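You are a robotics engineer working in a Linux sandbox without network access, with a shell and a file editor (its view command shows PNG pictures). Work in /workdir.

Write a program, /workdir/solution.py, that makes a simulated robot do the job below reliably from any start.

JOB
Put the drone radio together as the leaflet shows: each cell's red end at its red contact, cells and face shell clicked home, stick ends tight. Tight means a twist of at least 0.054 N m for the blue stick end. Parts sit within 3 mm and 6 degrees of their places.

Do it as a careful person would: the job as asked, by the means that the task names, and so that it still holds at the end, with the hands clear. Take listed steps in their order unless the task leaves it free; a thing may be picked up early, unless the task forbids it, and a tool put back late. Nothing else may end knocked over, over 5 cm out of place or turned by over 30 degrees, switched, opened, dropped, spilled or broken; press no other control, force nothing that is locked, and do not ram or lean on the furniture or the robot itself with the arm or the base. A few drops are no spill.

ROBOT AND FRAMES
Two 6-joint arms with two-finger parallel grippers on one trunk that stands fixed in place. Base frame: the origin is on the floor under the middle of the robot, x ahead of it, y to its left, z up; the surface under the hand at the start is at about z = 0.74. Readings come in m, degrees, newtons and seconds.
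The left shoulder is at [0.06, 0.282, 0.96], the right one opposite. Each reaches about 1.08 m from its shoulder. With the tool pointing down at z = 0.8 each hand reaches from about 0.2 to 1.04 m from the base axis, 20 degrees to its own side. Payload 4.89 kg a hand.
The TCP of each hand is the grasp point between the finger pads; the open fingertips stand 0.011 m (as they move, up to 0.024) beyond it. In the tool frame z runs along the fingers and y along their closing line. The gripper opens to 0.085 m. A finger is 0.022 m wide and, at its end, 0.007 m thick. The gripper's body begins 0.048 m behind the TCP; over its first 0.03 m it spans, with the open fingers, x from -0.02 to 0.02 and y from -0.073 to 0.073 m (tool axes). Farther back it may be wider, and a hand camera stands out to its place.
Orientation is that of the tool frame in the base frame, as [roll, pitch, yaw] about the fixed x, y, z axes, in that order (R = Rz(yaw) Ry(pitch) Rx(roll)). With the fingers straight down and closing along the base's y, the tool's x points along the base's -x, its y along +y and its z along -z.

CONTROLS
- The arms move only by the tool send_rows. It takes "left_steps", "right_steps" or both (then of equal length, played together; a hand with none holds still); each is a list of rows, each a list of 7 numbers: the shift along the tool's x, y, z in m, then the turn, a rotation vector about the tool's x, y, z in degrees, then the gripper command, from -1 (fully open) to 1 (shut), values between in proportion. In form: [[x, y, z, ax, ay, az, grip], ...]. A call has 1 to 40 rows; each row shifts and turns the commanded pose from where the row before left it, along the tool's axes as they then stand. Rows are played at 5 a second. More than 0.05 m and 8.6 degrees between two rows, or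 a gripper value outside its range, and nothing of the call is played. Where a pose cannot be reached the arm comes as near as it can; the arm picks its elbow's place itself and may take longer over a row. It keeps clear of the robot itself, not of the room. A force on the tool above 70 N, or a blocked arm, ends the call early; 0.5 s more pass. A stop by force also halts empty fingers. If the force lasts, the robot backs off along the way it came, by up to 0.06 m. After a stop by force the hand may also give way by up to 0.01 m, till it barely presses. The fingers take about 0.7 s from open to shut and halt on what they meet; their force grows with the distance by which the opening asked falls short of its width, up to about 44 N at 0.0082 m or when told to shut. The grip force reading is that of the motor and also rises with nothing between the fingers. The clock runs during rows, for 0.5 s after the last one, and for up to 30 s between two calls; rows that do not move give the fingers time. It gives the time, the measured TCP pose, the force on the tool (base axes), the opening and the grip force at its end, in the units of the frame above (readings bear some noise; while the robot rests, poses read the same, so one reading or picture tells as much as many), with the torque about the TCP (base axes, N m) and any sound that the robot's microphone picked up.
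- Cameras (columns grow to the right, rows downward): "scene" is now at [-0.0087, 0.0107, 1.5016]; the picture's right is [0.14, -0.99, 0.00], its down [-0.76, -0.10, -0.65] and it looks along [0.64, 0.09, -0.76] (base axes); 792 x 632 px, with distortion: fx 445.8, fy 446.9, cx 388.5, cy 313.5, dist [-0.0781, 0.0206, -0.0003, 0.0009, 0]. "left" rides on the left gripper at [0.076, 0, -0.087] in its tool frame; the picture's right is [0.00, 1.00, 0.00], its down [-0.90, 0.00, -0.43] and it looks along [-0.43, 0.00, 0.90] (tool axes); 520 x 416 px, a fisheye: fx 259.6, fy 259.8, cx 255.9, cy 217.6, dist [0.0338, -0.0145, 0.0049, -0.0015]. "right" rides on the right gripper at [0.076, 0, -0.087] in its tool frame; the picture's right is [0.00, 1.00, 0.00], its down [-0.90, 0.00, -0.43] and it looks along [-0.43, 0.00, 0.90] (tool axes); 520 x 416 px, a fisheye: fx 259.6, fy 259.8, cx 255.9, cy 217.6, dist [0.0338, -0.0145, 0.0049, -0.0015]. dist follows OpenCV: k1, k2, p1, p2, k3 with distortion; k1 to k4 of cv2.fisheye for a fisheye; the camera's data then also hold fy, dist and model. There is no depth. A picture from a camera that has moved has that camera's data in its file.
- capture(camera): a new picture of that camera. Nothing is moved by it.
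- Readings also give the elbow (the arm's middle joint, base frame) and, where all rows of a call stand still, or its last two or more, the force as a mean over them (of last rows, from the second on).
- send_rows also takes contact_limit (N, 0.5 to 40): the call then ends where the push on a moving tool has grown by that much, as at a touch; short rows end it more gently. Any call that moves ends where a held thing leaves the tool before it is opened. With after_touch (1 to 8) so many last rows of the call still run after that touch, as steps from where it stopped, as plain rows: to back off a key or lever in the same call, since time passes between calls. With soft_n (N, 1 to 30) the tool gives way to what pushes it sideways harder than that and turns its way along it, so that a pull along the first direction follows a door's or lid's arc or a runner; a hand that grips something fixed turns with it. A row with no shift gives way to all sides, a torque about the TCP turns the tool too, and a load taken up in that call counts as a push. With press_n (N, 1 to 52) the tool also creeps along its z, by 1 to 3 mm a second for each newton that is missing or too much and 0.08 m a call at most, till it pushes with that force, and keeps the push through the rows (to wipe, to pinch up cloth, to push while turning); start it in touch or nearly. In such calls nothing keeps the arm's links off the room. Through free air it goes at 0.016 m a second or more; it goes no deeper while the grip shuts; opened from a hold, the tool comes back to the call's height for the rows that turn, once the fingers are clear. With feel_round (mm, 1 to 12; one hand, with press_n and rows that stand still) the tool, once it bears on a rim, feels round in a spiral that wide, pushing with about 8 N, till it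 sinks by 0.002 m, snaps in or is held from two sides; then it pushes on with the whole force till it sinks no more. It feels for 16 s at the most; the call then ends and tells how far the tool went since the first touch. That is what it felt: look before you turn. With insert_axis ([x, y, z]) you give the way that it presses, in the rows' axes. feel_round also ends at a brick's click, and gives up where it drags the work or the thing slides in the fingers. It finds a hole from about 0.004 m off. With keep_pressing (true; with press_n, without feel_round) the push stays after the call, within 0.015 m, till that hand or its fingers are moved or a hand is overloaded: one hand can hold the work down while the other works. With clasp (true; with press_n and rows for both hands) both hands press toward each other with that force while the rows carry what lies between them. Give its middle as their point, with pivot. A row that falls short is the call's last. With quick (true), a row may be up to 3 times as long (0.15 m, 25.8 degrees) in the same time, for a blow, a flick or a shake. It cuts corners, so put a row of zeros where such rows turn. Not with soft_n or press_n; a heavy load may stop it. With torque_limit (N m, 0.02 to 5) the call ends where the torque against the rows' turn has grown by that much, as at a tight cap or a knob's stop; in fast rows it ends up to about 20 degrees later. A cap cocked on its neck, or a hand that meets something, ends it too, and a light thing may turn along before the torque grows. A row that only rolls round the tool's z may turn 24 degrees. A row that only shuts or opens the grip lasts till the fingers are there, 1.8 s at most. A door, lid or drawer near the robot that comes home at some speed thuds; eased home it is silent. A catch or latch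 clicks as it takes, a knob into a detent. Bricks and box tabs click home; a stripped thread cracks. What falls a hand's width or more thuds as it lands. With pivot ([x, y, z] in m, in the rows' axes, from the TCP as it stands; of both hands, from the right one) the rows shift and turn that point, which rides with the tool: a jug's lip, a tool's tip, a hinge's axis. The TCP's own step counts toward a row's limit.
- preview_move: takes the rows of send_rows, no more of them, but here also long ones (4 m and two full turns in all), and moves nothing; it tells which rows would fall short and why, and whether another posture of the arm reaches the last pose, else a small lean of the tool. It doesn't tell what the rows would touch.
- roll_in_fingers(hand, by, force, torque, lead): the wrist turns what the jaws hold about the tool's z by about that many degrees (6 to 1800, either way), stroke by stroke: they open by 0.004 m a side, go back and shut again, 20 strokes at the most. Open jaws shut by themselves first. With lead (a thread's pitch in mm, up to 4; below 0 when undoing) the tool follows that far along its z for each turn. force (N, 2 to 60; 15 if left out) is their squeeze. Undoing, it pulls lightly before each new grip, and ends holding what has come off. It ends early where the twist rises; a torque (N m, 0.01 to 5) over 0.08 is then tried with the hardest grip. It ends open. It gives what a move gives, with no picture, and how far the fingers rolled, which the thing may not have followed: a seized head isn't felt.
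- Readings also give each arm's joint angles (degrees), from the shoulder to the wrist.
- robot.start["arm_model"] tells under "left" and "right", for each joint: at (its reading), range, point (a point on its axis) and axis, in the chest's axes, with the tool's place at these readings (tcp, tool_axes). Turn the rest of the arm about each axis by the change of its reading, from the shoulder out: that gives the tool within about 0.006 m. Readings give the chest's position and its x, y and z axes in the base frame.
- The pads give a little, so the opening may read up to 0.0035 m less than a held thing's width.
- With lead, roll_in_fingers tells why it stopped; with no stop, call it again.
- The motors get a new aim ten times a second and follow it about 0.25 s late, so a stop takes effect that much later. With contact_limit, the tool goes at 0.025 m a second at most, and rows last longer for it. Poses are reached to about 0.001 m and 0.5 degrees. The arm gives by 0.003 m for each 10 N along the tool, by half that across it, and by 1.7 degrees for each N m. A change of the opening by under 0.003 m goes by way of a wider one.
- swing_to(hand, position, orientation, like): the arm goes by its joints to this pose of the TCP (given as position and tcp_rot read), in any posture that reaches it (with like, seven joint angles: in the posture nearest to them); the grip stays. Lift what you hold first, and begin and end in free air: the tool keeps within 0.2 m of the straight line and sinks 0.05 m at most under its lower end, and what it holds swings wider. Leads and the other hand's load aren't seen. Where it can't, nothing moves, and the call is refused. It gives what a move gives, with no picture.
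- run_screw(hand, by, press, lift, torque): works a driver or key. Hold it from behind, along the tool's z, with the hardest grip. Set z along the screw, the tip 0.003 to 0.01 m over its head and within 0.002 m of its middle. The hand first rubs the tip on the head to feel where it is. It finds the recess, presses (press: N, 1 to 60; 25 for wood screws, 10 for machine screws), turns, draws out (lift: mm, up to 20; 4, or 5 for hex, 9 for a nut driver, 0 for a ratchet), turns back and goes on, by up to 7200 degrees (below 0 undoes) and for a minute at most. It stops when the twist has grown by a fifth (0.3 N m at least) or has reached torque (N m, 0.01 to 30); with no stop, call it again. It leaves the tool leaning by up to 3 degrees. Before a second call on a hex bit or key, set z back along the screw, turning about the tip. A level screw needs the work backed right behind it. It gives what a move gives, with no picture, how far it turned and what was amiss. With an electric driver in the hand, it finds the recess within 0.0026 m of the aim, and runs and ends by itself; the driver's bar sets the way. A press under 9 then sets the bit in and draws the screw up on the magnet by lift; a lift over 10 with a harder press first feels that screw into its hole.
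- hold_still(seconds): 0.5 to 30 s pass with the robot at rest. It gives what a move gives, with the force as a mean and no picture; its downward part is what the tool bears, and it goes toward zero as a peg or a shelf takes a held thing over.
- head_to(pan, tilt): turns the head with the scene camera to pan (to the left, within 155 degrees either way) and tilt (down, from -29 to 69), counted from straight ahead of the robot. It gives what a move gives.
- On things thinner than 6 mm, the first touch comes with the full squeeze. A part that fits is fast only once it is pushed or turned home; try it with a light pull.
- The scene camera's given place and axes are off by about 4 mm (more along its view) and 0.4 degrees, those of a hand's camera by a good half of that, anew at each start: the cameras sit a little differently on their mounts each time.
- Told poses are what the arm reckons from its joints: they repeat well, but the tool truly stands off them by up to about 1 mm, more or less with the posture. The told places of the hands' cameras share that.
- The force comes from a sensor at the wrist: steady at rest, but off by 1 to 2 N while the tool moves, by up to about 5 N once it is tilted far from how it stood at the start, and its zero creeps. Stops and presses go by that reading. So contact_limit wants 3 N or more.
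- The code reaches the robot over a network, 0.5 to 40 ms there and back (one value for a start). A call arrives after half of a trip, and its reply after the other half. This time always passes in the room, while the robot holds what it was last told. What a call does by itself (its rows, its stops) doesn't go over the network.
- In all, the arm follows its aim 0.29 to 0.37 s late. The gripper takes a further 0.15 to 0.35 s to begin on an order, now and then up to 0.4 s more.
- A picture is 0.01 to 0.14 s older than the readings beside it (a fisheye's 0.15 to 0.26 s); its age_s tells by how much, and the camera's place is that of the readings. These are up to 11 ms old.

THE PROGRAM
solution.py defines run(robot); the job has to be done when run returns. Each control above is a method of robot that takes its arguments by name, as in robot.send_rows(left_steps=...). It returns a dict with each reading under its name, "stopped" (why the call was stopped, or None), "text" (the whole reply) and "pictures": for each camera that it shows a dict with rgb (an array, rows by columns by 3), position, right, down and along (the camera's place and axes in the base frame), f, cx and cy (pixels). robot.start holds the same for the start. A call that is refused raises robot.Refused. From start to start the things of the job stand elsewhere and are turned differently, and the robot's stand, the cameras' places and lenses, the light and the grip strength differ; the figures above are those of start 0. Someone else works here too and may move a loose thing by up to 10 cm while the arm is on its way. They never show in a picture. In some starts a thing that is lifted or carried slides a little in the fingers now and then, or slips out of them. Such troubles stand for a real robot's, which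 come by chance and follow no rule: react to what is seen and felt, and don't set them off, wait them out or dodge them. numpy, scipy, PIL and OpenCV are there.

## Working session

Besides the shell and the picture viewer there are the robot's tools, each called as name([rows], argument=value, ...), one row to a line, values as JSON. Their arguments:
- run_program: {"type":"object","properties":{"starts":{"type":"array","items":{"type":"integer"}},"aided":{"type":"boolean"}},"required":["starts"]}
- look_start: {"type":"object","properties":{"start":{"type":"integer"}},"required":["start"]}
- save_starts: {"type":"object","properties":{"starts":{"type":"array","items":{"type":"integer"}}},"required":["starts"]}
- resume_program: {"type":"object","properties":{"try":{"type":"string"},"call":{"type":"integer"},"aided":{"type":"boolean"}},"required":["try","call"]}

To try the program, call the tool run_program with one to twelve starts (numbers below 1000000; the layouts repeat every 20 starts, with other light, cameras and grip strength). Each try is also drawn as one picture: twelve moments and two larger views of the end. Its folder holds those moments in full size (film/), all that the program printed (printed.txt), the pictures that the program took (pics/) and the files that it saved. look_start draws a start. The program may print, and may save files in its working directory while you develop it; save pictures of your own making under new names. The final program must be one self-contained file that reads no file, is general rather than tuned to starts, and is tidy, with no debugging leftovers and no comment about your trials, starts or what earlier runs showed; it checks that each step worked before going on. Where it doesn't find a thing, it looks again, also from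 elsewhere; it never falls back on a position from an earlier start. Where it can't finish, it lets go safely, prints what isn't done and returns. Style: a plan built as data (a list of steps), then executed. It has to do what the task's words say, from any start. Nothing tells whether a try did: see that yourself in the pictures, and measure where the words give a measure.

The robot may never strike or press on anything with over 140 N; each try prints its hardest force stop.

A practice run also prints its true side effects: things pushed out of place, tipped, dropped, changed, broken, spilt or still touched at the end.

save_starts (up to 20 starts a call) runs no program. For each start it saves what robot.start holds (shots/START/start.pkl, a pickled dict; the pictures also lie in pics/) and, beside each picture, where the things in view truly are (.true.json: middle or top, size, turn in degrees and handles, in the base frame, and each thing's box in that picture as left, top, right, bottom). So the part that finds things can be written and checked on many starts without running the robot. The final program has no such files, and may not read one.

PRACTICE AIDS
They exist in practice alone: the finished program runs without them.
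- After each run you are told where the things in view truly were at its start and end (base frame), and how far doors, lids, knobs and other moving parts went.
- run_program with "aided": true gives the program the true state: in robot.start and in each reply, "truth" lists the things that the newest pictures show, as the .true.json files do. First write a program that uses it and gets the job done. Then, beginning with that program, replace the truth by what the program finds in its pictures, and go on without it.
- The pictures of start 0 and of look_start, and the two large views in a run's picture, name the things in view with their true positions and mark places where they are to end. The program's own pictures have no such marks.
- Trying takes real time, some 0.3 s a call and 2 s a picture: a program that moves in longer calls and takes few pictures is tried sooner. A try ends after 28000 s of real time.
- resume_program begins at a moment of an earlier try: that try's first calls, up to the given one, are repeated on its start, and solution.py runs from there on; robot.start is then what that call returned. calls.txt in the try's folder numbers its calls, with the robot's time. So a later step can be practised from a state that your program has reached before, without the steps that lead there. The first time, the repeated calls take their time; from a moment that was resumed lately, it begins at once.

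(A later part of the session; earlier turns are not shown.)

```bash
cd /workdir && wc -l src/*.py && cat src/g_job.py
```

```text
   80 src/a_geom.py
  216 src/b_models.py
  311 src/c_vision.py
  184 src/d_kinds.py
  174 src/e_hand.py
  199 src/f_bench.py
  336 src/g_job.py
   65 src/z_dev.py
 1565 total
# ---------------------------------------------------------------------------------------------
# The job
# ---------------------------------------------------------------------------------------------

ATTEMPTS = 14
TOUCH = 4               # N
SNUG = 0.05             # N m
TIGHT = 0.066           # N m, with a margin over what the task asks for
THREAD_PITCH = 0.7      # mm
THREAD_LENGTH = 2.5 * MM
ROLLING_GAP = 26 * MM

Grasp = namedtuple('Grasp', 'tool width opening slack')


def fingertips(grasp):
    tip = fingertip_depth(grasp.opening)
    return apply(grasp.tool, [[0, side * grasp.opening / 2, tip] for side in (1, -1)])


class Job(Bench):
    """Carries out the steps of the plan."""

    def __init__(self, robot):
        super().__init__(robot)
        self.refused = robot.Refused
        self.blocked = []   # pairs of places at which the fingertips met something

    def carry_out(self, step):
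        """Attempts a step until it has worked. Tells whether it has."""
        for attempt in range(ATTEMPTS):
            try:
                self.free_hands()
                step.action(self, step, attempt > 0)
                return True
            except (Setback, self.refused) as setback:
                print(f'{title(step)}: {setback}')
        return False

    def free_hands(self):
        """Leaves both hands empty, open and above the work."""
        for hand in self.hands:
            if hand.held:
                self.set_down(hand)
            if hand.lost:
                self.note(*hand.lost)
                hand.lost = None
            if hand.grip > -1:
                self.let_go(hand)

    def let_go(self, hand):
        """Opens the fingers a little, draws them back and opens them fully."""
        if hand.pinching:
            hand.open(hand.gap + 8 * MM)
        clear = hand.aim @ frame(-UP * 0.03)
        hand.move(clear, at_height(clear, max(clear[2, 3], LOOK_HEIGHT)))
        hand.open(OPEN)

    def release(self, hand):
        """Lets go of the held part, which counts as loose until it is seen in its seat."""
        self.note(hand.held.kind, hand.pose @ hand.held.pose)
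        self.let_go(hand)

    # Taking a part

    def choose_grasp(self, hand, part, seat):
        """The best way to take a part, given the room around it and the way it is to be mounted."""
        kind, pose = part
        others = [body for body in self.bodies(besides=part) if apart(body.pose, pose) < 0.3]
        far_back = ramp(pose[0, 3] - self.radio[0, 3], -0.1, 0.05)
        lowest, best = np.inf, None
        for price, tool in sorted(pinches(part), key=lambda pair: pair[0]):
            price += far_back * max(0, -tool[0, 2]) * 20 + (0.2 + far_back) * (heading_of(tool) / 90) ** 2
            if price > lowest or not (hand.reaches(tool) and hand.reaches(shifted(tool, UP * 0.08))):
                continue
            held = Part(kind, inverse(tool) @ pose)
            price += (heading_of(setting(held, seat)) / 90) ** 2 if self.suits(hand, held, seat) else 5
            width = width_of(held)
            over_table = max(0, TABLE + 1.5 * MM - apply(tool, gripper_points(width))[:, 2].min())
            slack = max(0, kind.slack - over_table)
            for rise, play in itertools.product((0, 0.5, 1), (kind.play, 5 * MM)):
                total = price + 4 * rise + 2 * (play < kind.play)
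                if total < lowest:
                    raised = shifted(tool, UP * over_table) @ frame(-UP * rise * slack)
                    grasp = Grasp(raised, width, width + play, (1 - rise) * slack)
                    total += self.crowding(grasp, others)
                    if total < lowest:
                        lowest, best = total, grasp
        if best is None:
            raise Setback(f'the {kind.name} cannot be taken as it lies')
        dbg('grasp', round(lowest, 1), _ps(best.tool), 'h%.0f' % heading_of(best.tool), np.round(np.array(best[1:]) / MM, 1))
        return best

    def crowding(self, grasp, others):
        """The price of a grasp's coming near to other parts, or to what has stopped the fingers."""
        points = apply(grasp.tool, gripper_points(grasp.opening))
        room = clearance(others, points[points[:, 2] < CARRY_HEIGHT]).min()
        gaps = [min(np.linalg.norm(fingertips(grasp) - pair, axis=1).max() for pair in (tips, tips[::-1]))
                for tips in self.blocked]
        return 30 * ramp(room, 2 * MM, -2 * MM) + 15 * ramp(np.array(gaps), 12 * MM, 2 * MM).sum()

    def suits(self, hand, held, seat):
        """Whether a part can be mounted as it is held."""
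        tool = setting(held, seat)
        fingers = apply(tool, gripper_points(width_of(held) + 6 * MM))
        return (hand.reaches(tool) and np.linalg.norm(lean_of(tool)) < 15
                and clearance(self.radio_bodies(), fingers[fingers[:, 2] < CARRY_HEIGHT]).min() > 0)

    def pick(self, hand, part, seat):
        kind, grasp = part.kind, self.choose_grasp(hand, part, seat)
        view = self.look_from(hand, grasp.tool @ frame(-UP * 0.065))
        rating, pose = rate(kind, part.pose, [view], self.bodies(besides=part), (2, 2, 0.1, 0.1, 0.1, 2))
        if rating < 0.6 * kind.rating:
            raise Setback(f'the {kind.name} has been moved')
        tool = pose @ inverse(part.pose) @ grasp.tool
        hand.open(grasp.opening)
        hand.move(tool @ frame(-UP * 0.05))
        if not hand.feel(tool, TOUCH, step=5 * MM):
            if np.linalg.norm((tool - hand.pose)[:3, 3]) > grasp.slack + MM:
                self.blocked.append(fingertips(grasp))
                raise Setback('the fingers met something')
            hand.move(hand.aim @ frame(-UP * 1.5 * MM))
        hand.shut()
        if not -4 * MM < hand.gap - grasp.width < 2 * MM:
            raise Setback(f'the fingers missed the {kind.name}')
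        in_tool = inverse(hand.pose) @ pose
        hand.held = Part(kind, shifted(in_tool, [0, -apply(in_tool, UP * kind.pinch)[1], 0]))
        self.forget(part)

    def weigh_up(self, hand, view):
        """Measures how the held part sits in the fingers, where it may have slid."""
        kind, in_tool = hand.held
        pinch = frame(apply(in_tool, UP * kind.pinch))
        best = (0, None)
        for down, across, tilt in itertools.product((0, 4, 8), (0, 5, -5), (0, 10, -10)):
            slide = pinch @ frame(np.array([across, 0, down]) * MM, turn('y', tilt)) @ inverse(pinch)
            best = max(best, rate(kind, hand.pose @ slide @ in_tool, [view], (), (2, 0.5, 2, 0.5, 4, 0.5),
                                  hand.pose[:3, :3]), key=lambda pair: pair[0])
            if best[0] > 1.2 * kind.rating:
                break
        dbg('held', round(best[0], 2), _ps(inverse(hand.pose) @ best[1] @ inverse(in_tool)) if best[0] else '')
        if best[0] < 0.7 * kind.rating:
            raise Setback(f'the {kind.name} has slid out of true')
        hand.held = Part(kind, inverse(hand.pose) @ best[1])
        return Body(kind.model, best[1])

    # Setting a part down

    def set_down(self, hand):
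        """Puts the held part on bare table, the right way up as far as the hand can lean."""
        for tool in self.landings(hand):
            self.go(hand, shifted(tool, UP * 0.025))
            hand.feel(shifted(tool, -UP * 8 * MM), TOUCH)
            dbg('landing', _ps(tool), np.round((hand.pose - tool)[:3, 3] / MM, 1), righting(hand.held))
            if hand.pose[2, 3] < tool[2, 3] + 8 * MM:
                break
        self.release(hand)

    def landings(self, hand):
        """Poses of the tool at which the held part can be set down, best first."""
        kind, in_tool = hand.held
        lean = righting(hand.held)[0]
        points = np.r_[apply(in_tool, kind.model.lattice()), gripper_points(hand.gap + kind.play)]
        places = MAP[::3, ::3].reshape(-1, 3)
        places = places[places[:, 0] < self.radio[0, 3] + 0.02]
        room = self.free_room()
        rated = []
        for heading in (-120, -90, -60, 60, 90) if abs(lean) > 20 else (-90, -45, 0, 45, 90):
            rotation = tool_rotation(heading) @ turn('y', lean)
            offsets = points @ rotation.T
            rise = -offsets[:, 2].min()
            low = np.unique(np.round(offsets[offsets[:, 2] + rise < 0.045, :2] / MAP_STEP), axis=0) * MAP_STEP
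            merit = np.minimum(room(places[:, None, :2] + low).min(1), 0.03)
            merit += np.minimum(room(places[:, :2]), 0.06) / 2
            merit -= 0.03 * np.linalg.norm(places - hand.aim[:3, 3], axis=1)
            rated += [(merit[i], frame(places[i] + UP * rise, rotation)) for i in np.argsort(-merit)[:300]]
        tools = []
        for _, tool in sorted(rated, key=lambda pair: -pair[0]):
            handy = hand.reaches(tool) and 0.3 < hand.posture(tool_at(tool[:3, 3], LOOK_HEIGHT)).stretch < 0.68
            if handy and len(tools) < 3 and all(apart(tool, other) > 0.06 for other in tools):
                tools.append(tool)
        return tools

    # The steps

    def mount(self, step, again):
        """Takes a part and puts it in its place."""
        if again and self.radio is not None and self.is_seated(step, self.hand_for(self.radio)):
            return
        if not any(part.kind is step.kind for part in self.loose):
            self.survey()
        parts = [part for part in self.loose if part.kind is step.kind]
        if not parts:
            raise Setback(f'no loose {step.kind.name} is in sight')
        part = min(parts, key=lambda part: apart(part.pose, self.radio @ step.seat))
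        hand = self.hand_for(part.pose)
        self.calibrate(hand)
        self.pick(hand, self.sight(hand, part), self.radio @ step.seat)
        self.bring(hand, step)
        self.insert(hand, step)
        if not self.is_seated(step, hand):
            raise Setback('it is not home')

    def bring(self, hand, step):
        """Carries the held part to just above its seat, measuring both on the way down."""
        tool, radio = self.setting_for(hand, step), self.radio
        hides_radio = step.kind is FACE
        if hides_radio:
            tool = shifted(tool, -np.copysign(0.14, tool[0, 1]) * tool[:3, 1])
        self.take_stock(hand, at_height(tool, CARRY_HEIGHT + hand.overhang()), True)
        if hides_radio and apart(radio, self.radio) < 2 * MM:
            self.radio = radio
        self.take_stock(hand, shifted(self.setting_for(hand, step), UP * step.lead_in), not hides_radio)
        hand.move(shifted(self.setting_for(hand, step), UP * (step.lead_in - 2 * MM)))

    def setting_for(self, hand, step):
        if not self.suits(hand, hand.held, self.radio @ step.seat):
            raise Setback(f'the {step.kind.name} has to be taken afresh')
        return setting(hand.held, self.radio @ step.seat)

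    def take_stock(self, hand, tool, radio_shows):
        view = self.look_from(hand, tool)
        held = self.weigh_up(hand, view)
        if radio_shows and not self.measure_radio([view], self.mounted, [held]):
            raise Setback('the radio has been moved')

    def insert(self, hand, step):
        """Pushes the held part home, feeling for the way in if it bears on a rim."""
        tool = setting(hand.held, self.radio @ step.seat)
        hand.sounds = ''
        hand.feel(shifted(tool, -UP * 8 * MM), step.push)
        if hand.pose[2, 3] - tool[2, 3] > 2.5 * MM and 'snap' not in hand.sounds:
            hand.send([STILL] * 3, press_n=max(step.push, 8), feel_round=3)
        if step.clicks and 'snap' not in hand.sounds:
            hand.feel(shifted(hand.aim, -UP * 12 * MM), 1.6 * step.push)
        self.release(hand)

    def is_seated(self, step, hand):
        """Looks at the radio and tells whether the part of a step is in its place."""
        kind = step.kind
        before = {name: part for name, part in self.mounted.items() if name != step.name}
        after = {**before, step.name: (kind.model, step.seat)}
        views = self.find_radio(hand, [after, before])
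        self.mounted = before
        if not views:
            return False
        seat = self.radio @ step.seat
        rating, pose = rate(kind, seat, views, self.radio_bodies(), (3, 3, 5, 4, 4, 4))
        dbg('>>>', step.name, round(rating, 2), np.round(self.radio[:3,:3].T@(pose-seat)[:3, 3] / MM, 1), round(angle_between(pose[:3, 2], seat[:3, 2]),1))
        if rating < kind.rating:
            return False
        part = self.note(kind, pose)
        if (apart(pose, seat) < 2 * MM and abs(pose[2, 3] - seat[2, 3]) < step.leeway
                and angle_between(pose[:3, 2], seat[:3, 2]) < 4):
            self.forget(part)
            self.mounted = after
        return self.mounted is after

    def tighten(self, step, again):
        """Screws a stick end down and proves the twist that it bears."""
        if again:
            self.mount(step, again)
        kind, seat = step.kind, self.radio @ step.seat
        home = step._replace(seat=shifted(step.seat, -UP * THREAD_LENGTH), leeway=1.8 * MM)
        grip = apply(seat, UP * (kind.pinch - kind.depth + fingertip_depth(0) - THREAD_LENGTH))
        hand, tool = self.hand_for(seat), tool_at(grip, grip[2])
        self.go(hand, shifted(tool, UP * 0.03))
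        hand.open(ROLLING_GAP)
        for _ in range(6):
            if not hand.feel(tool, TOUCH, step=5 * MM):
                raise Setback('the fingers met something')
            reply = hand.call('roll_in_fingers', resync=True, hand=hand.side, by=720,
                              lead=THREAD_PITCH, force=15, torque=SNUG)
            hand.open(ROLLING_GAP)
            hand.move(shifted(tool, UP * 2 * MM))
            if 'twist' in reply['text'] and self.bears_twist(hand, tool):
                self.let_go(hand)
                if not self.is_seated(home, hand):
                    raise Setback('it is stiff but not down')
                return
        raise Setback('it does not come tight')

    def bears_twist(self, hand, tool):
        """Turns a stick end on in small steps until the torque stays above what is asked for.

        The hand bears down meanwhile, so that the radio does not turn along.
        """
        hand.move(shifted(tool, UP * MM))
        hand.shut()
        hand.feel(shifted(tool, -UP * 2 * MM), TOUCH)
        zero, twists = hand.mean_torque(), [0]
        while len(twists) < 12 and min(twists[-2:]) < TIGHT:
            hand.send(hand.rows_to(hand.aim @ frame(rotation=turn('z', 2.5)), MM))
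            twists.append(hand.mean_torque() - zero)
        dbg('twists', np.round(twists, 3), hand.sounds)
        hand.open(ROLLING_GAP)
        return min(twists[-2:]) >= TIGHT


Step = namedtuple('Step', 'action name kind seat leeway lead_in push clicks')


def seat(x, y, z, rotation=np.eye(3)):
    """A part's place in the back shell, in millimetres."""
    return frame(np.array([x, y, z]) * MM, rotation)


PLAN = [
    Step(Job.mount, 'first cell', CELLS, seat(40, -31, 17, turn('y', 90)), 2 * MM, 18 * MM, 12, True),
    Step(Job.mount, 'second cell', CELLS, seat(-40, -31, 17, turn('y', 90)), 2 * MM, 18 * MM, 12, True),
    Step(Job.mount, 'first gimbal', GIMBALS, seat(48, 22, 4.5), 2 * MM, 14 * MM, 8, False),
    Step(Job.mount, 'second gimbal', GIMBALS, seat(-48, 22, 4.5), 2 * MM, 14 * MM, 8, False),
    Step(Job.mount, 'face shell', FACE, seat(0, 0, 14.2), 1.5 * MM, 24 * MM, 12, True),
    Step(Job.mount, 'first stick end', ENDS, seat(48, 22, 43.5), 3.5 * MM, 11 * MM, 5, False),
    Step(Job.tighten, 'first stick end', ENDS, seat(48, 22, 43.5), 3.5 * MM, 11 * MM, 5, False),
    Step(Job.mount, 'second stick end', ENDS, seat(-48, 22, 43.5), 3.5 * MM, 11 * MM, 5, False),
    Step(Job.tighten, 'second stick end', ENDS, seat(-48, 22, 43.5), 3.5 * MM, 11 * MM, 5, False),
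]


def title(step):
    return f'{step.action.__name__} the {step.name}'


def run(robot):
    job = Job(robot)
    undone = list(PLAN)
    while undone and job.carry_out(undone[0]):
        undone.pop(0)
    try:
        job.free_hands()
        for hand in job.hands:
            job.park(hand)
    except (Setback, robot.Refused) as setback:
        print(f'The hands could not be drawn clear: {setback}')
    print('Not done: ' + ', '.join(map(title, undone)) if undone else 'The radio is together.')
```

```bash
cd /workdir && cat src/f_bench.py
```

```text
# ---------------------------------------------------------------------------------------------
# The bench
# ---------------------------------------------------------------------------------------------

PARKING = {'left': (0.35, 0.52, 1.08), 'right': (0.35, -0.52, 1.08)}
SURVEY = [(0.50, 0.38), (0.64, 0.38), (0.64, 0.18), (0.50, 0.18),
          (0.50, -0.02), (0.64, -0.02), (0.64, -0.20), (0.50, -0.20)]
SURVEY_SHIFTS = [(0, 0), (0.05, 0.08), (-0.09, -0.07), (0.04, -0.09)]
SURVEY_HEIGHT = TABLE + 0.26
LOOK_HEIGHT = TABLE + 0.105
CARRY_HEIGHT = TABLE + 0.066
ASIDE = np.array([-0.035, 0.035, 0.0])
NEARBY = 0.13
MAP_STEP = 4 * MM
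MAP = np.mgrid[WORK_AREA[0][0]:WORK_AREA[1][0]:MAP_STEP, WORK_AREA[0][1]:WORK_AREA[1][1]:MAP_STEP,
               TABLE:TABLE + 1][..., 0].transpose(1, 2, 0)


def tool_at(xy, z, heading=0):
    return frame([xy[0], xy[1], z], tool_rotation(heading))


def around(xy, reach):
    return np.subtract(xy[:2], reach), np.add(xy[:2], reach)


class Bench:
    """The hands, and what they have seen: the radio, the parts in it and the loose ones."""

    def __init__(self, robot):
        self.hands = [Hand(robot, side) for side in SHOULDERS]
        self.radio = None
        self.mounted = {BACK.name: (BACK_SHELL, np.eye(4))}
        self.loose = []
        self.bare = None    # which points of the MAP are table with nothing but loose parts on it
        self.shifts = itertools.cycle(SURVEY_SHIFTS)

    def radio_bodies(self):
        return [Body(model, self.radio @ place) for model, place in self.mounted.values()]

    def bodies(self, besides=None):
        return self.radio_bodies() + [body_of(part) for part in self.loose if part is not besides]

    def forget(self, part):
        self.loose = [other for other in self.loose if other is not part]

    def note(self, kind, pose):
        """Notes a loose part, in place of any of its kind that was thought to be there."""
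        self.loose = [other for other in self.loose if other.kind is not kind
                      or np.linalg.norm((middle_of(*other) - middle_of(kind, pose))[:2]) > 12 * MM]
        self.loose.append(Part(kind, pose))
        return self.loose[-1]

    def hand_for(self, pose):
        for hand in self.hands:
            if hand.reaches(tool_at(pose[:3, 3], LOOK_HEIGHT + 0.07)):
                return hand
        raise Setback('it is out of reach')

    def park(self, hand):
        goal = tool_at(PARKING[hand.side], PARKING[hand.side][2])
        if apart(hand.aim, goal) > 0.02:
            hand.move(at_height(hand.aim, max(hand.aim[2, 3], SURVEY_HEIGHT)), goal, step=0.04)

    def go(self, hand, goal):
        """Takes a hand to a pose, over all that lies on the table and in front of the leaflet."""
        for other in self.hands:
            if other is not hand:
                self.park(other)
        frontier = 1.0 if self.radio is None else self.radio[0, 3] + 0.07
        hand.travel(goal, CARRY_HEIGHT + hand.overhang(), frontier)

    def look_from(self, hand, goal):
        self.go(hand, goal)
        return hand.look()

    def look_twice(self, hand, xy, height=LOOK_HEIGHT):
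        """Two close views of a place."""
        above = tool_at(xy, height)
        return [self.look_from(hand, pose) for pose in (shifted(above, ASIDE), above)]

    def survey(self):
        """Looks the whole table over, each time from other places, for the radio and the parts."""
        hand, shift = self.hands[0], next(self.shifts)
        stations = [tool_at(np.add(xy, shift), SURVEY_HEIGHT) for xy in SURVEY]
        views = [self.look_from(hand, pose) for pose in stations if hand.reaches(pose)]
        if not self.spot_radio(views, WORK_AREA, [self.mounted]) and self.radio is None:
            raise Setback('the radio is not in sight')
        self.calibrate(hand)
        self.loose = []
        for kind, count in ((FACE, 1), (GIMBALS, 2), (CELLS, 2), (ENDS, 2)):
            count -= sum(model is kind.model for model, _ in self.mounted.values())
            for fallen in (False, True):
                found = sightings(kind, views, WORK_AREA, self.bodies(), fallen, 10) if count else []
                for rating, pose in found[:count]:
                    if rating > 0.65 * kind.rating:
                        self.note(kind, pose)
                        count -= 1
        self.map_table(views)

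    def map_table(self, views):
        points = MAP.reshape(-1, 3)
        bare = sum(view.sees(points) * (view.shows_table(points) - 0.65) for view in views) > 0
        bare |= clearance([body_of(part) for part in self.loose], points) < 14 * MM
        self.bare = cv2.medianBlur(bare.reshape(MAP.shape[:2]).astype(np.uint8), 3)

    def free_room(self):
        """A function that tells how far places are from anything that is not bare table."""
        taken = clearance(self.bodies(), MAP.reshape(-1, 3) + UP * 8 * MM) < 8 * MM
        bare = np.pad(self.bare & ~taken.reshape(self.bare.shape), 1)
        room = cv2.distanceTransform(bare, cv2.DIST_L2, 3) * MAP_STEP

        def room_at(places):
            cells = np.round((places - WORK_AREA[0]) / MAP_STEP).astype(int) + 1
            return room[tuple(np.moveaxis(np.clip(cells, 0, np.array(room.shape) - 1), -1, 0))]
        return room_at

    def spot_radio(self, views, area, builds):
        """Searches an area for the radio, in any of its possible builds. Tells whether it is there."""
        fits = []
        for parts in builds:
            kind, rise = (FACE, parts[FACE.name][1][2, 3]) if FACE.name in parts else (BACK, 0)
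            spots = [(score, pose, view) for view in views
                     for score, pose in spot(kind, view, area, kind.attitudes, floor=TABLE + rise)[:2]]
            fits += [fit(parts.values(), at_height(pose, TABLE), [view], ON_TABLE)
                     for _, pose, view in sorted(spots, key=lambda found: -found[0])[:6]]
        return self.adopt(max(fits, key=lambda result: result.quality, default=Fit(None, 0)))

    def measure_radio(self, views, parts, others=()):
        """Brings the radio's pose up to date. Tells whether it is still about where it was."""
        return self.adopt(fit(parts.values(), self.radio, views, ON_TABLE, others))

    def adopt(self, result):
        if result.quality > 0.53:
            self.radio = result.pose
        return result.quality > 0.53

    def find_radio(self, hand, builds):
        """Two close views in which the radio has been measured; none if it cannot be made out."""
        self.calibrate(hand)
        for _ in range(2):
            place = self.radio[:3, 3]
            views = self.look_twice(hand, place)
            if any(self.measure_radio(views, parts) for parts in builds):
                return views
            views += self.look_twice(hand, place - [0.04, 0, 0], SURVEY_HEIGHT - 0.04)
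            if not self.spot_radio(views, around(place, NEARBY), builds):
                break
        return []

    def calibrate(self, hand):
        """Learns from views of the radio how a hand's camera sits on its mount."""
        if hand.calibrated:
            return
        above = self.radio[:3, 3]
        if hand.camera.hue is None:
            self.look_from(hand, tool_at(above - [0.12, 0.15, 0], SURVEY_HEIGHT))
        stations = [tool_at(above + ASIDE, LOOK_HEIGHT + 0.03)]
        stations += [tool_at(above, LOOK_HEIGHT + 0.01, heading) for heading in (-80, 80, 0)]
        views = [self.look_from(hand, pose) for pose in stations]
        self.spot_radio(views[-1:], around(above, NEARBY), [self.mounted])
        result = fit(self.mounted.values(), self.radio, views, ON_TABLE, calibrate=hand.camera,
                     reaches=(9, 9, 7, 5, 4, 3, 2, 2, 2))
        if result.quality < 0.68:
            hand.camera.correction = np.zeros(6)
            raise Setback('the views of the radio do not agree')
        self.radio, hand.calibrated = result.pose, True

    def way_round(self, hand, pose, views):
        """Tells the ends of a stick end apart; one that lies is looked at along its axis."""
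        if abs(pose[2, 2]) > 0.95:
            rotation = turn('x', 0 if pose[2, 2] > 0 else 180)
            pose, freedom = frame(middle_of(ENDS, pose) - rotation @ STICK_END.middle, rotation), ENDS.freedom
        else:
            axis = unit(pose[:3, 2] * [1, 1, 0]) * np.copysign(1, pose[0, 2])
            tool = tool_at(pose[:3, 3] - 0.06 * axis, LOOK_HEIGHT, bearing(axis))
            views, freedom = views + [self.look_from(hand, tool)], ANYHOW
        pose = rate(ENDS, pose, views, self.bodies(), freedom)[1]
        return rate(ENDS, hole_first(pose, views), views, self.bodies(), freedom)[1]

    def sight(self, hand, part):
        """Finds and measures a loose part from close by, also if it was moved or has fallen."""
        self.forget(part)
        kind, xy = part.kind, middle_of(*part)
        for height in (LOOK_HEIGHT, LOOK_HEIGHT + 0.06):
            views = self.look_twice(hand, xy, height)
            found = sightings(kind, views, around(xy, NEARBY), self.bodies(), most=4)
            if not found or found[0][0] < 1.35 * kind.rating:
                found += sightings(kind, views, around(xy, NEARBY), self.bodies(), True, 4)
            rating, pose = max(found, key=lambda pair: pair[0], default=(0, part.pose))
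            close = np.linalg.norm((middle_of(kind, pose) - xy)[:2]) < 0.03
            if rating > kind.rating and (close or height > LOOK_HEIGHT):
                return self.note(kind, self.way_round(hand, pose, views) if kind is ENDS else pose)
            if rating > 0.6 * kind.rating:
                xy = middle_of(kind, pose)
        self.loose = [other for other in self.loose if other.kind is not kind]
        raise Setback(f'the {kind.name} is not where it was')
```

```bash
cd /workdir && cat src/d_kinds.py src/e_hand.py
```

```text
# ---------------------------------------------------------------------------------------------
# The kinds of part
# ---------------------------------------------------------------------------------------------

@dataclass(eq=False)
class Kind:
    """A kind of part: how it looks, how it lies and how it is taken."""
    name: str
    model: Model
    shades: tuple           # the shades that tell it from other things
    grain: float            # resolution of the search for it
    tile: float             # width of that search's tiles, over the camera's height
    level: float            # height of its telling features when it rests
    attitudes: list         # the ways in which it normally rests
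    tumbles: list           # the other ways in which it may lie after a fall
    freedom: tuple          # doubt in a pose found by that search, see fit()
    rating: float = 0.0     # the least rating of a true sighting from close by
    spins: tuple = (0,)     # turns about its z that leave it the same
    jaws: tuple = ()        # bearings about its z along which the fingers can close on it
    spans: tuple = ()       # its widths between the fingers along its x, y and z, in millimetres
    play: float = 0.0       # by how much more they open to take it
    pinch: float = 0.0      # the place on its z that is pinched ...
    depth: float = 0.0      # ... how far the fingertips reach beyond that ...
    slack: float = 0.0      # ... and by how much they may fall short


def headings(step, lean=0, span=360):
    return [turn('yz', (lean, heading)) for heading in np.arange(0, span, step)]


QUARTERS, ALL_ROUND = (0, 90, 180, 270), tuple(range(0, 360, 15))
ON_TABLE = (10, 10, 0.02, 0.02, 0.02, 6)
ANYHOW = (8, 8, 8, 15, 15, 15)

BACK = Kind('back shell', BACK_SHELL, (BLACK, GREEN), 4 * MM, 3, 7 * MM, headings(10), [], ON_TABLE)
FACE = Kind('face shell', FACE_SHELL, (WHITE, BLACK), 3 * MM, 3, 20 * MM, headings(10), [], ON_TABLE,
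            rating=0.4, jaws=QUARTERS,
            spans=(12, 22, 34), play=14 * MM, pinch=28 * MM, depth=6 * MM, slack=3 * MM)
CELLS = Kind('cell', CELL, (GREEN, RED), 2 * MM, 0.5, 9 * MM, headings(15, 90),
             headings(45, 60) + headings(45, 120) + headings(360) + headings(360, 180),
             (8, 8, 4, 10, 10, 10), rating=0.45, jaws=None,
             spans=(18, 18, 65), play=14 * MM, pinch=0, depth=7 * MM, slack=4 * MM)
GIMBALS = Kind('gimbal', GIMBAL, (BLACK, WHITE), 1.5 * MM, 0.3, 26 * MM, headings(15, span=90),
               headings(30, 90) + headings(45, 25) + headings(45, 140), ON_TABLE, rating=0.38, spins=QUARTERS, jaws=QUARTERS,
               spans=(40, 40, 45), play=14 * MM, pinch=15 * MM, depth=5.5 * MM, slack=6 * MM)
ENDS = Kind('stick end', STICK_END, (BLUE,), 1.5 * MM, 0.3, 10 * MM, headings(360),
            headings(30, 90) + headings(360, 180), (8, 8, 5, 0.02, 0.02, 0.02),
            rating=0.55, spins=ALL_ROUND, jaws=None,
            spans=(14, 14, 18), play=12 * MM, pinch=11 * MM, depth=7 * MM, slack=8.5 * MM)

Part = namedtuple('Part', 'kind pose')


def body_of(part):
    return Body(part.kind.model, part.pose)


def overlap(kind, pose, views, known):
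    """The least resemblance over those views that show the part."""
    scores = np.array([resemblance(kind, pose, view, known) for view in views])
    return np.nanmin(scores) if np.isfinite(scores).any() else 0.0


def rate(kind, pose, views, known, freedom, axes=np.eye(3)):
    """Refines the pose of a part and rates, from 0 to 1, how well the views bear it out."""
    result = fit([(kind.model, np.eye(4))], pose, views, freedom, known, axes)
    sunk = TABLE - result.pose[2, 3] - kind.model.lowest(result.pose[:3, :3])
    return result.quality * overlap(kind, result.pose, views, known) * ramp(sunk, 12 * MM, 5 * MM), result.pose


def guesses_after_fall(kind, pose, views, known):
    """The likeliest poses of a part that the first view shows, at any height and in any attitude."""
    middle = middle_of(kind, pose)
    sight = middle - views[0].pose[:3, 3]
    poses = [shifted(pose, sight * rise / sight[2]) for rise in np.arange(-4, 42, 4) * MM]
    pose = max(poses, key=lambda pose: overlap(kind, pose, views, known))
    middle = middle_of(kind, pose)
    poses = [frame(middle - rotation @ kind.model.middle, rotation)
             for rotation in kind.tumbles + kind.attitudes[::3]]
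    return [pose] + sorted(poses, key=lambda pose: -overlap(kind, pose, views, known))[:5]


def sightings(kind, views, area, known, fallen=False, most=6):
    """Where two or more views agree on a kind of part, as (rating, pose), best first."""
    attitudes = kind.attitudes + (kind.tumbles if fallen else [])
    source = {id(pose): (score, pose, view) for view in views
              for score, pose in spot(kind, view, area, attitudes, known)}
    rated = []
    for _, pose in distinct(kind, [found[:2] for found in source.values()])[:most]:
        first = source[id(pose)][2]
        rest = [view for view in views if view is not first and view.sees(middle_of(kind, pose)[None])[0]]
        seeing = [first] + sorted(rest, key=lambda view: apart(view.pose, pose))[:2]
        if rest and fallen:
            rated += [rate(kind, guess, seeing, known, ANYHOW)
                      for guess in guesses_after_fall(kind, pose, seeing, known)]
        elif rest:
            rated.append(rate(kind, pose, seeing, known, kind.freedom))
    kept = []
    for rating, pose in sorted(rated, key=lambda pair: -pair[0]):
        bodies = [Body(kind.model, other) for _, other in kept]
        if clearance(bodies, middle_of(kind, pose)[None])[0] > 4 * MM:
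            kept.append((rating, pose))
    return kept


def hole_first(pose, views):
    """The pose of a stick end, turned end for end if the views show its dark hole at the head."""
    turned = pose @ frame(2 * STICK_END.middle, turn('x', 180))
    circle = np.array([rotation[:, 0] for rotation in headings(30)])
    evidence = 0
    for view, (foot, sign) in itertools.product(views, ((pose, 1), (turned, -1))):
        if foot[:3, 2] @ unit(foot[:3, 3] - view.pose[:3, 3]) > 0.45:
            centre, rim = (view.sample(view.image, view.project(apply(foot, circle * radius)))[:, 2]
                           for radius in (1 * MM, 4.2 * MM))
            evidence += sign * (0.65 - centre.min() / np.median(rim))
    return turned if evidence < 0 else pose


# ---------------------------------------------------------------------------------------------
# Ways to hold a part
# ---------------------------------------------------------------------------------------------

LEANS = (-30, 60)   # how far the tool can lean near the table, with its camera down and up


def top_of(part, up=UP):
    """The direction of a part that points up when it is mounted; for a cell, that nearest to up."""
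    axis = part.pose[:3, 2]
    return unit(up - axis * (axis @ up) + [1e-6, 0, 0]) if part.kind is CELLS else axis


def width_of(held):
    """The width between the fingers of a part whose pose is given in the tool frame."""
    return held.kind.spans[np.abs(held.pose[1, :3]).argmax()] * MM


def righting(held):
    """The tool's lean for setting a held part down, and the quarter turns that it is then off."""
    top = top_of(held, -UP)
    tilt = np.degrees(np.arctan2(top[0], -top[2]))
    quarters = next(n for n in (0, 1, -1, 2, -2) if LEANS[0] - 15 <= tilt - 90 * n <= LEANS[1] + 15)
    return np.clip(tilt - 90 * quarters, *LEANS), abs(quarters)


def closing_lines(part):
    """The directions along which the fingers can close on a part as it lies."""
    kind, axes = part.kind, part.pose[:3, :3]
    if kind.jaws is None and abs(axes[2, 2]) < np.cos(np.radians(8)):
        lines = [unit(np.cross(UP, axes[:, 2]))] + [axes[:, 2]] * (kind is CELLS)
        lines += [-line for line in lines]
    else:
        lines = [axes @ turn('z', angle)[:, 0] for angle in kind.jaws or ALL_ROUND]
    return [line for line in lines if abs(line[2]) < 0.5]


def pinches(part):
    """Poses of the tool that pinch a part, each with the price of its being out of the ordinary."""
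    kind, pose = part
    for line in closing_lines(part):
        down, top = unit(line * line[2] - UP), top_of(part)
        tilt = np.degrees(np.arctan2(np.cross(top, down) @ line, -down @ top))
        crosswise = kind is CELLS and abs(line @ pose[:3, 2]) < 0.5
        for lean in {np.clip(tilt, -30, 30), *([-30, -15, 0, 15, 30] if abs(tilt) > 10 else [])}:
            along = Rotation.from_rotvec(line * lean, degrees=True).apply(down)
            axes = np.column_stack([np.cross(line, along), line, along])
            held = Part(kind, inverse(frame(rotation=axes)) @ pose)
            width = width_of(held)
            price = abs(wrap(tilt - lean)) / 8 + 8 * righting(held)[1] + width / MM / kind.spans[0]
            for place, aside in itertools.product((0, 12, -12, 24, -24) if crosswise else (0,), (0, 5, -5)):
                pinch = frame(apply(pose, UP * (kind.pinch + place * MM)), axes)
                yield (price + (abs(place) + abs(aside)) / 2,
                       pinch @ frame([aside * MM, 0, kind.depth - fingertip_depth(width)]))


def setting(held, seat):
    """The pose of the tool that puts a held part at a seat, with the camera towards the robot."""
    kind, in_tool = held
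    if kind is CELLS:
        along, down = in_tool[:3, 2], -top_of(held, -UP)
        return seat @ inverse(frame(in_tool[:3, 3], np.column_stack([down, np.cross(along, down), along])))
    tools = [seat @ frame(rotation=turn('z', spin)) @ inverse(in_tool) for spin in kind.spins]
    return min(tools, key=lambda tool: abs(heading_of(tool)))


# ---------------------------------------------------------------------------------------------
# Hands
# ---------------------------------------------------------------------------------------------

CAMERA_MOUNT = frame((0.0756, 0, -0.0872), turn('zy', (90, -25.46)))
SHOULDERS = {'left': (0.06, 0.42, 0.96), 'right': (0.06, -0.42, 0.96)}   # on the first joint's axis
ARM_OFFSET, WRIST_LENGTH, HAND_LENGTH = 0.1335, 0.1, 0.242
STILL = np.zeros(6)
OPEN = 0.085
REACH = 0.795
WRIST_RANGE = 168

Posture = namedtuple('Posture', 'swing twist stretch height')


class Setback(Exception):
    """An attempt at a step went wrong; another may be made."""


def tool_rotation(heading, lean=np.zeros(3)):
    """Fingers down and camera looking along a heading, then leaned by a rotation vector."""
    return Rotation.from_rotvec(lean, degrees=True).as_matrix() @ turn('xyz', (180, 0, 180 + heading))


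def lean_of(tool):
    return unit(np.cross(-UP, tool[:3, 2])) * angle_between(-UP, tool[:3, 2])


def heading_of(tool):
    return bearing(Rotation.from_rotvec(-lean_of(tool), degrees=True).apply(-tool[:3, 0]))


class Hand:
    """One arm with its gripper and camera. aim is the commanded pose of the tool."""

    def __init__(self, robot, side):
        self.robot, self.side = robot, side
        self.shoulder = np.array(SHOULDERS[side])
        self.camera = Camera()
        self.calibrated = False
        self.grip = -1.0
        self.held = None    # a part in the fingers, with its pose in the tool frame
        self.lost = None    # a part that has left them, with the pose at which it did
        self.sounds = ''
        self._read(robot.start)
        self.aim = self.pose

    def _read(self, reply):
        side = self.side
        self.pose = frame(reply[side + '_position'], turn('xyz', reply[side + '_tcp_rot']))
        self.gap = reply[side + '_finger_gap']
        self.force = np.array(reply.get(side + '_mean force') or reply[side + '_contact_force'])
        self.torque = np.array(reply[side + '_ft_torque'])
        self.stopped = reply.get('stopped') or ('out of reach' in reply.get('text', '') and 'out of reach')
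        self.sounds += ' '.join(line for line in reply.get('text', '').splitlines()
                                if line.startswith('heard'))

    def call(self, control, resync=False, **arguments):
        reply = getattr(self.robot, control)(**arguments)
        self._read(reply)
        if resync or self.stopped:
            self.aim = self.pose
        if self.held and ('left the tool' in (self.stopped or '') or self.gap < 5 * MM):
            self.held, self.lost = None, Part(self.held.kind, self.pose @ self.held.pose)
            raise Setback(f'the {self.lost.kind.name} slipped out of the fingers')
        return reply

    def send(self, rows, **options):
        """Plays rows of shifts and turns. Tells whether they all ran."""
        for first in range(0, len(rows), 40):
            steps = [[*map(float, row), self.grip] for row in rows[first:first + 40]]
            self.call('send_rows', resync='press_n' in options,
                      **{self.side + '_steps': steps}, **options)
            if self.stopped:
                return False
        return True

    def posture(self, tool):
        """How the arm stands at a pose of the tool."""
        wrist = apply(tool, -UP * HAND_LENGTH) - self.shoulder
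        offset = np.copysign(ARM_OFFSET, self.shoulder[1])
        swing = bearing(wrist) + np.degrees(np.arcsin(np.clip(offset / np.hypot(*wrist[:2]), -1, 1)))
        across = turn('z', swing)[:, 1]
        ahead = unit(np.cross(tool[:3, 2], across))
        forearm = wrist - WRIST_LENGTH * ahead + offset * across
        return Posture(swing, angle_between(ahead, -tool[:3, 0]), np.linalg.norm(forearm),
                       self.shoulder[2] + forearm[2] - TABLE)

    def reaches(self, tool):
        posture = self.posture(tool)
        return posture.twist < WRIST_RANGE and posture.stretch < REACH and posture.height > 0.12

    def winding(self, tool):
        """The heading of a pose of the tool, as the wrist comes to it from the middle of its range."""
        swing = self.posture(tool).swing
        return swing + wrap(heading_of(tool) - swing)

    def rows_to(self, goal, step):
        """Rows along a straight line, with the wrist turning the way that its range allows."""
        start = self.aim
        first, last = self.winding(start), self.winding(goal)
        shift, lean = goal[:3, 3] - start[:3, 3], lean_of(goal) - lean_of(start)
        count = int(max(np.linalg.norm(shift) / step, (abs(last - first) + np.linalg.norm(lean)) / 8)) + 1
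        rows = []
        if np.allclose(start, goal, atol=5e-5):
            return rows
        for part in np.arange(1, count + 1) / count:
            rotation = tool_rotation(first + part * (last - first), lean_of(start) + part * lean)
            change = inverse(self.aim) @ frame(start[:3, 3] + part * shift, rotation)
            spin = Rotation.from_matrix(change[:3, :3]).as_rotvec(degrees=True)
            row = np.r_[np.round(change[:3, 3], 4), np.round(spin, 2)]
            self.aim = self.aim @ frame(row[:3], Rotation.from_rotvec(row[3:], degrees=True).as_matrix())
            rows.append(row)
        return rows

    def move(self, *goals, step=0.03):
        """Moves through free air, from goal to goal, and comes to rest."""
        rows = [row for goal in goals for row in self.rows_to(goal, step)]
        if not self.send(rows + [STILL] * 4):
            raise Setback(f'the {self.side} arm was stopped: {self.stopped}')
        if np.linalg.norm(self.pose[:3, 3] - goals[-1][:3, 3]) > 6 * MM:
            self.aim = self.pose
            raise Setback(f'the {self.side} arm fell short')

    def feel(self, goal, limit, step=2 * MM):
        """Moves slowly until the push has grown by a limit. Tells whether it got there freely."""
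        return self.send(self.rows_to(goal, step) + [STILL] * 2, contact_limit=limit)

    def travel(self, goal, height, frontier):
        """Goes up, over and down. Beyond the frontier, an x, it only goes straight in and out."""
        goals = [goal]
        turning = abs(self.winding(goal) - self.winding(self.aim)) + angle_between(self.aim[:3, 2], goal[:3, 2])
        if apart(self.aim, goal) > 0.05 or turning > 30:
            first, last = (at_height(pose, max(height, pose[2, 3])) for pose in (self.aim, goal))
            inside = [shifted(pose, [min(0, frontier - pose[0, 3]), 0, 0]) for pose in (first, last)]
            goals = [first, *inside, last, goal]
        elif goal[2, 3] > self.aim[2, 3]:
            goals = [at_height(self.aim, goal[2, 3]), goal]
        self.move(*goals, step=0.025 if self.held else 0.04)

    def overhang(self):
        """How far the fingers, or what they hold, reach below the TCP."""
        if not self.held:
            return fingertip_depth(0)
        model, pose = body_of(self.held)
        return apply(pose, model.middle)[2] + np.abs(pose[2, :3]) @ model.half

    def open(self, gap):
        self.held = None
        self.grip = float(np.clip(1 - 2 * gap / OPEN, -1, 1))
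        self.send([STILL])

    def shut(self):
        self.open(0)

    @property
    def pinching(self):
        return self.grip == 1

    def mean_torque(self, readings=4):
        """The torque about the vertical, averaged against the sensor's noise."""
        torques = []
        for _ in range(readings):
            self.send([STILL])
            torques.append(self.torque[2])
        return np.mean(torques)

    def look(self):
        """A picture. Its camera's place also tells best where the tool has come to."""
        picture = self.robot.capture(camera=self.side)['pictures'][self.side]
        self.aim = self.pose = camera_pose(picture) @ inverse(CAMERA_MOUNT)
        return View(picture, self.camera, [Body(gripper_model(self.gap), self.pose)])
```

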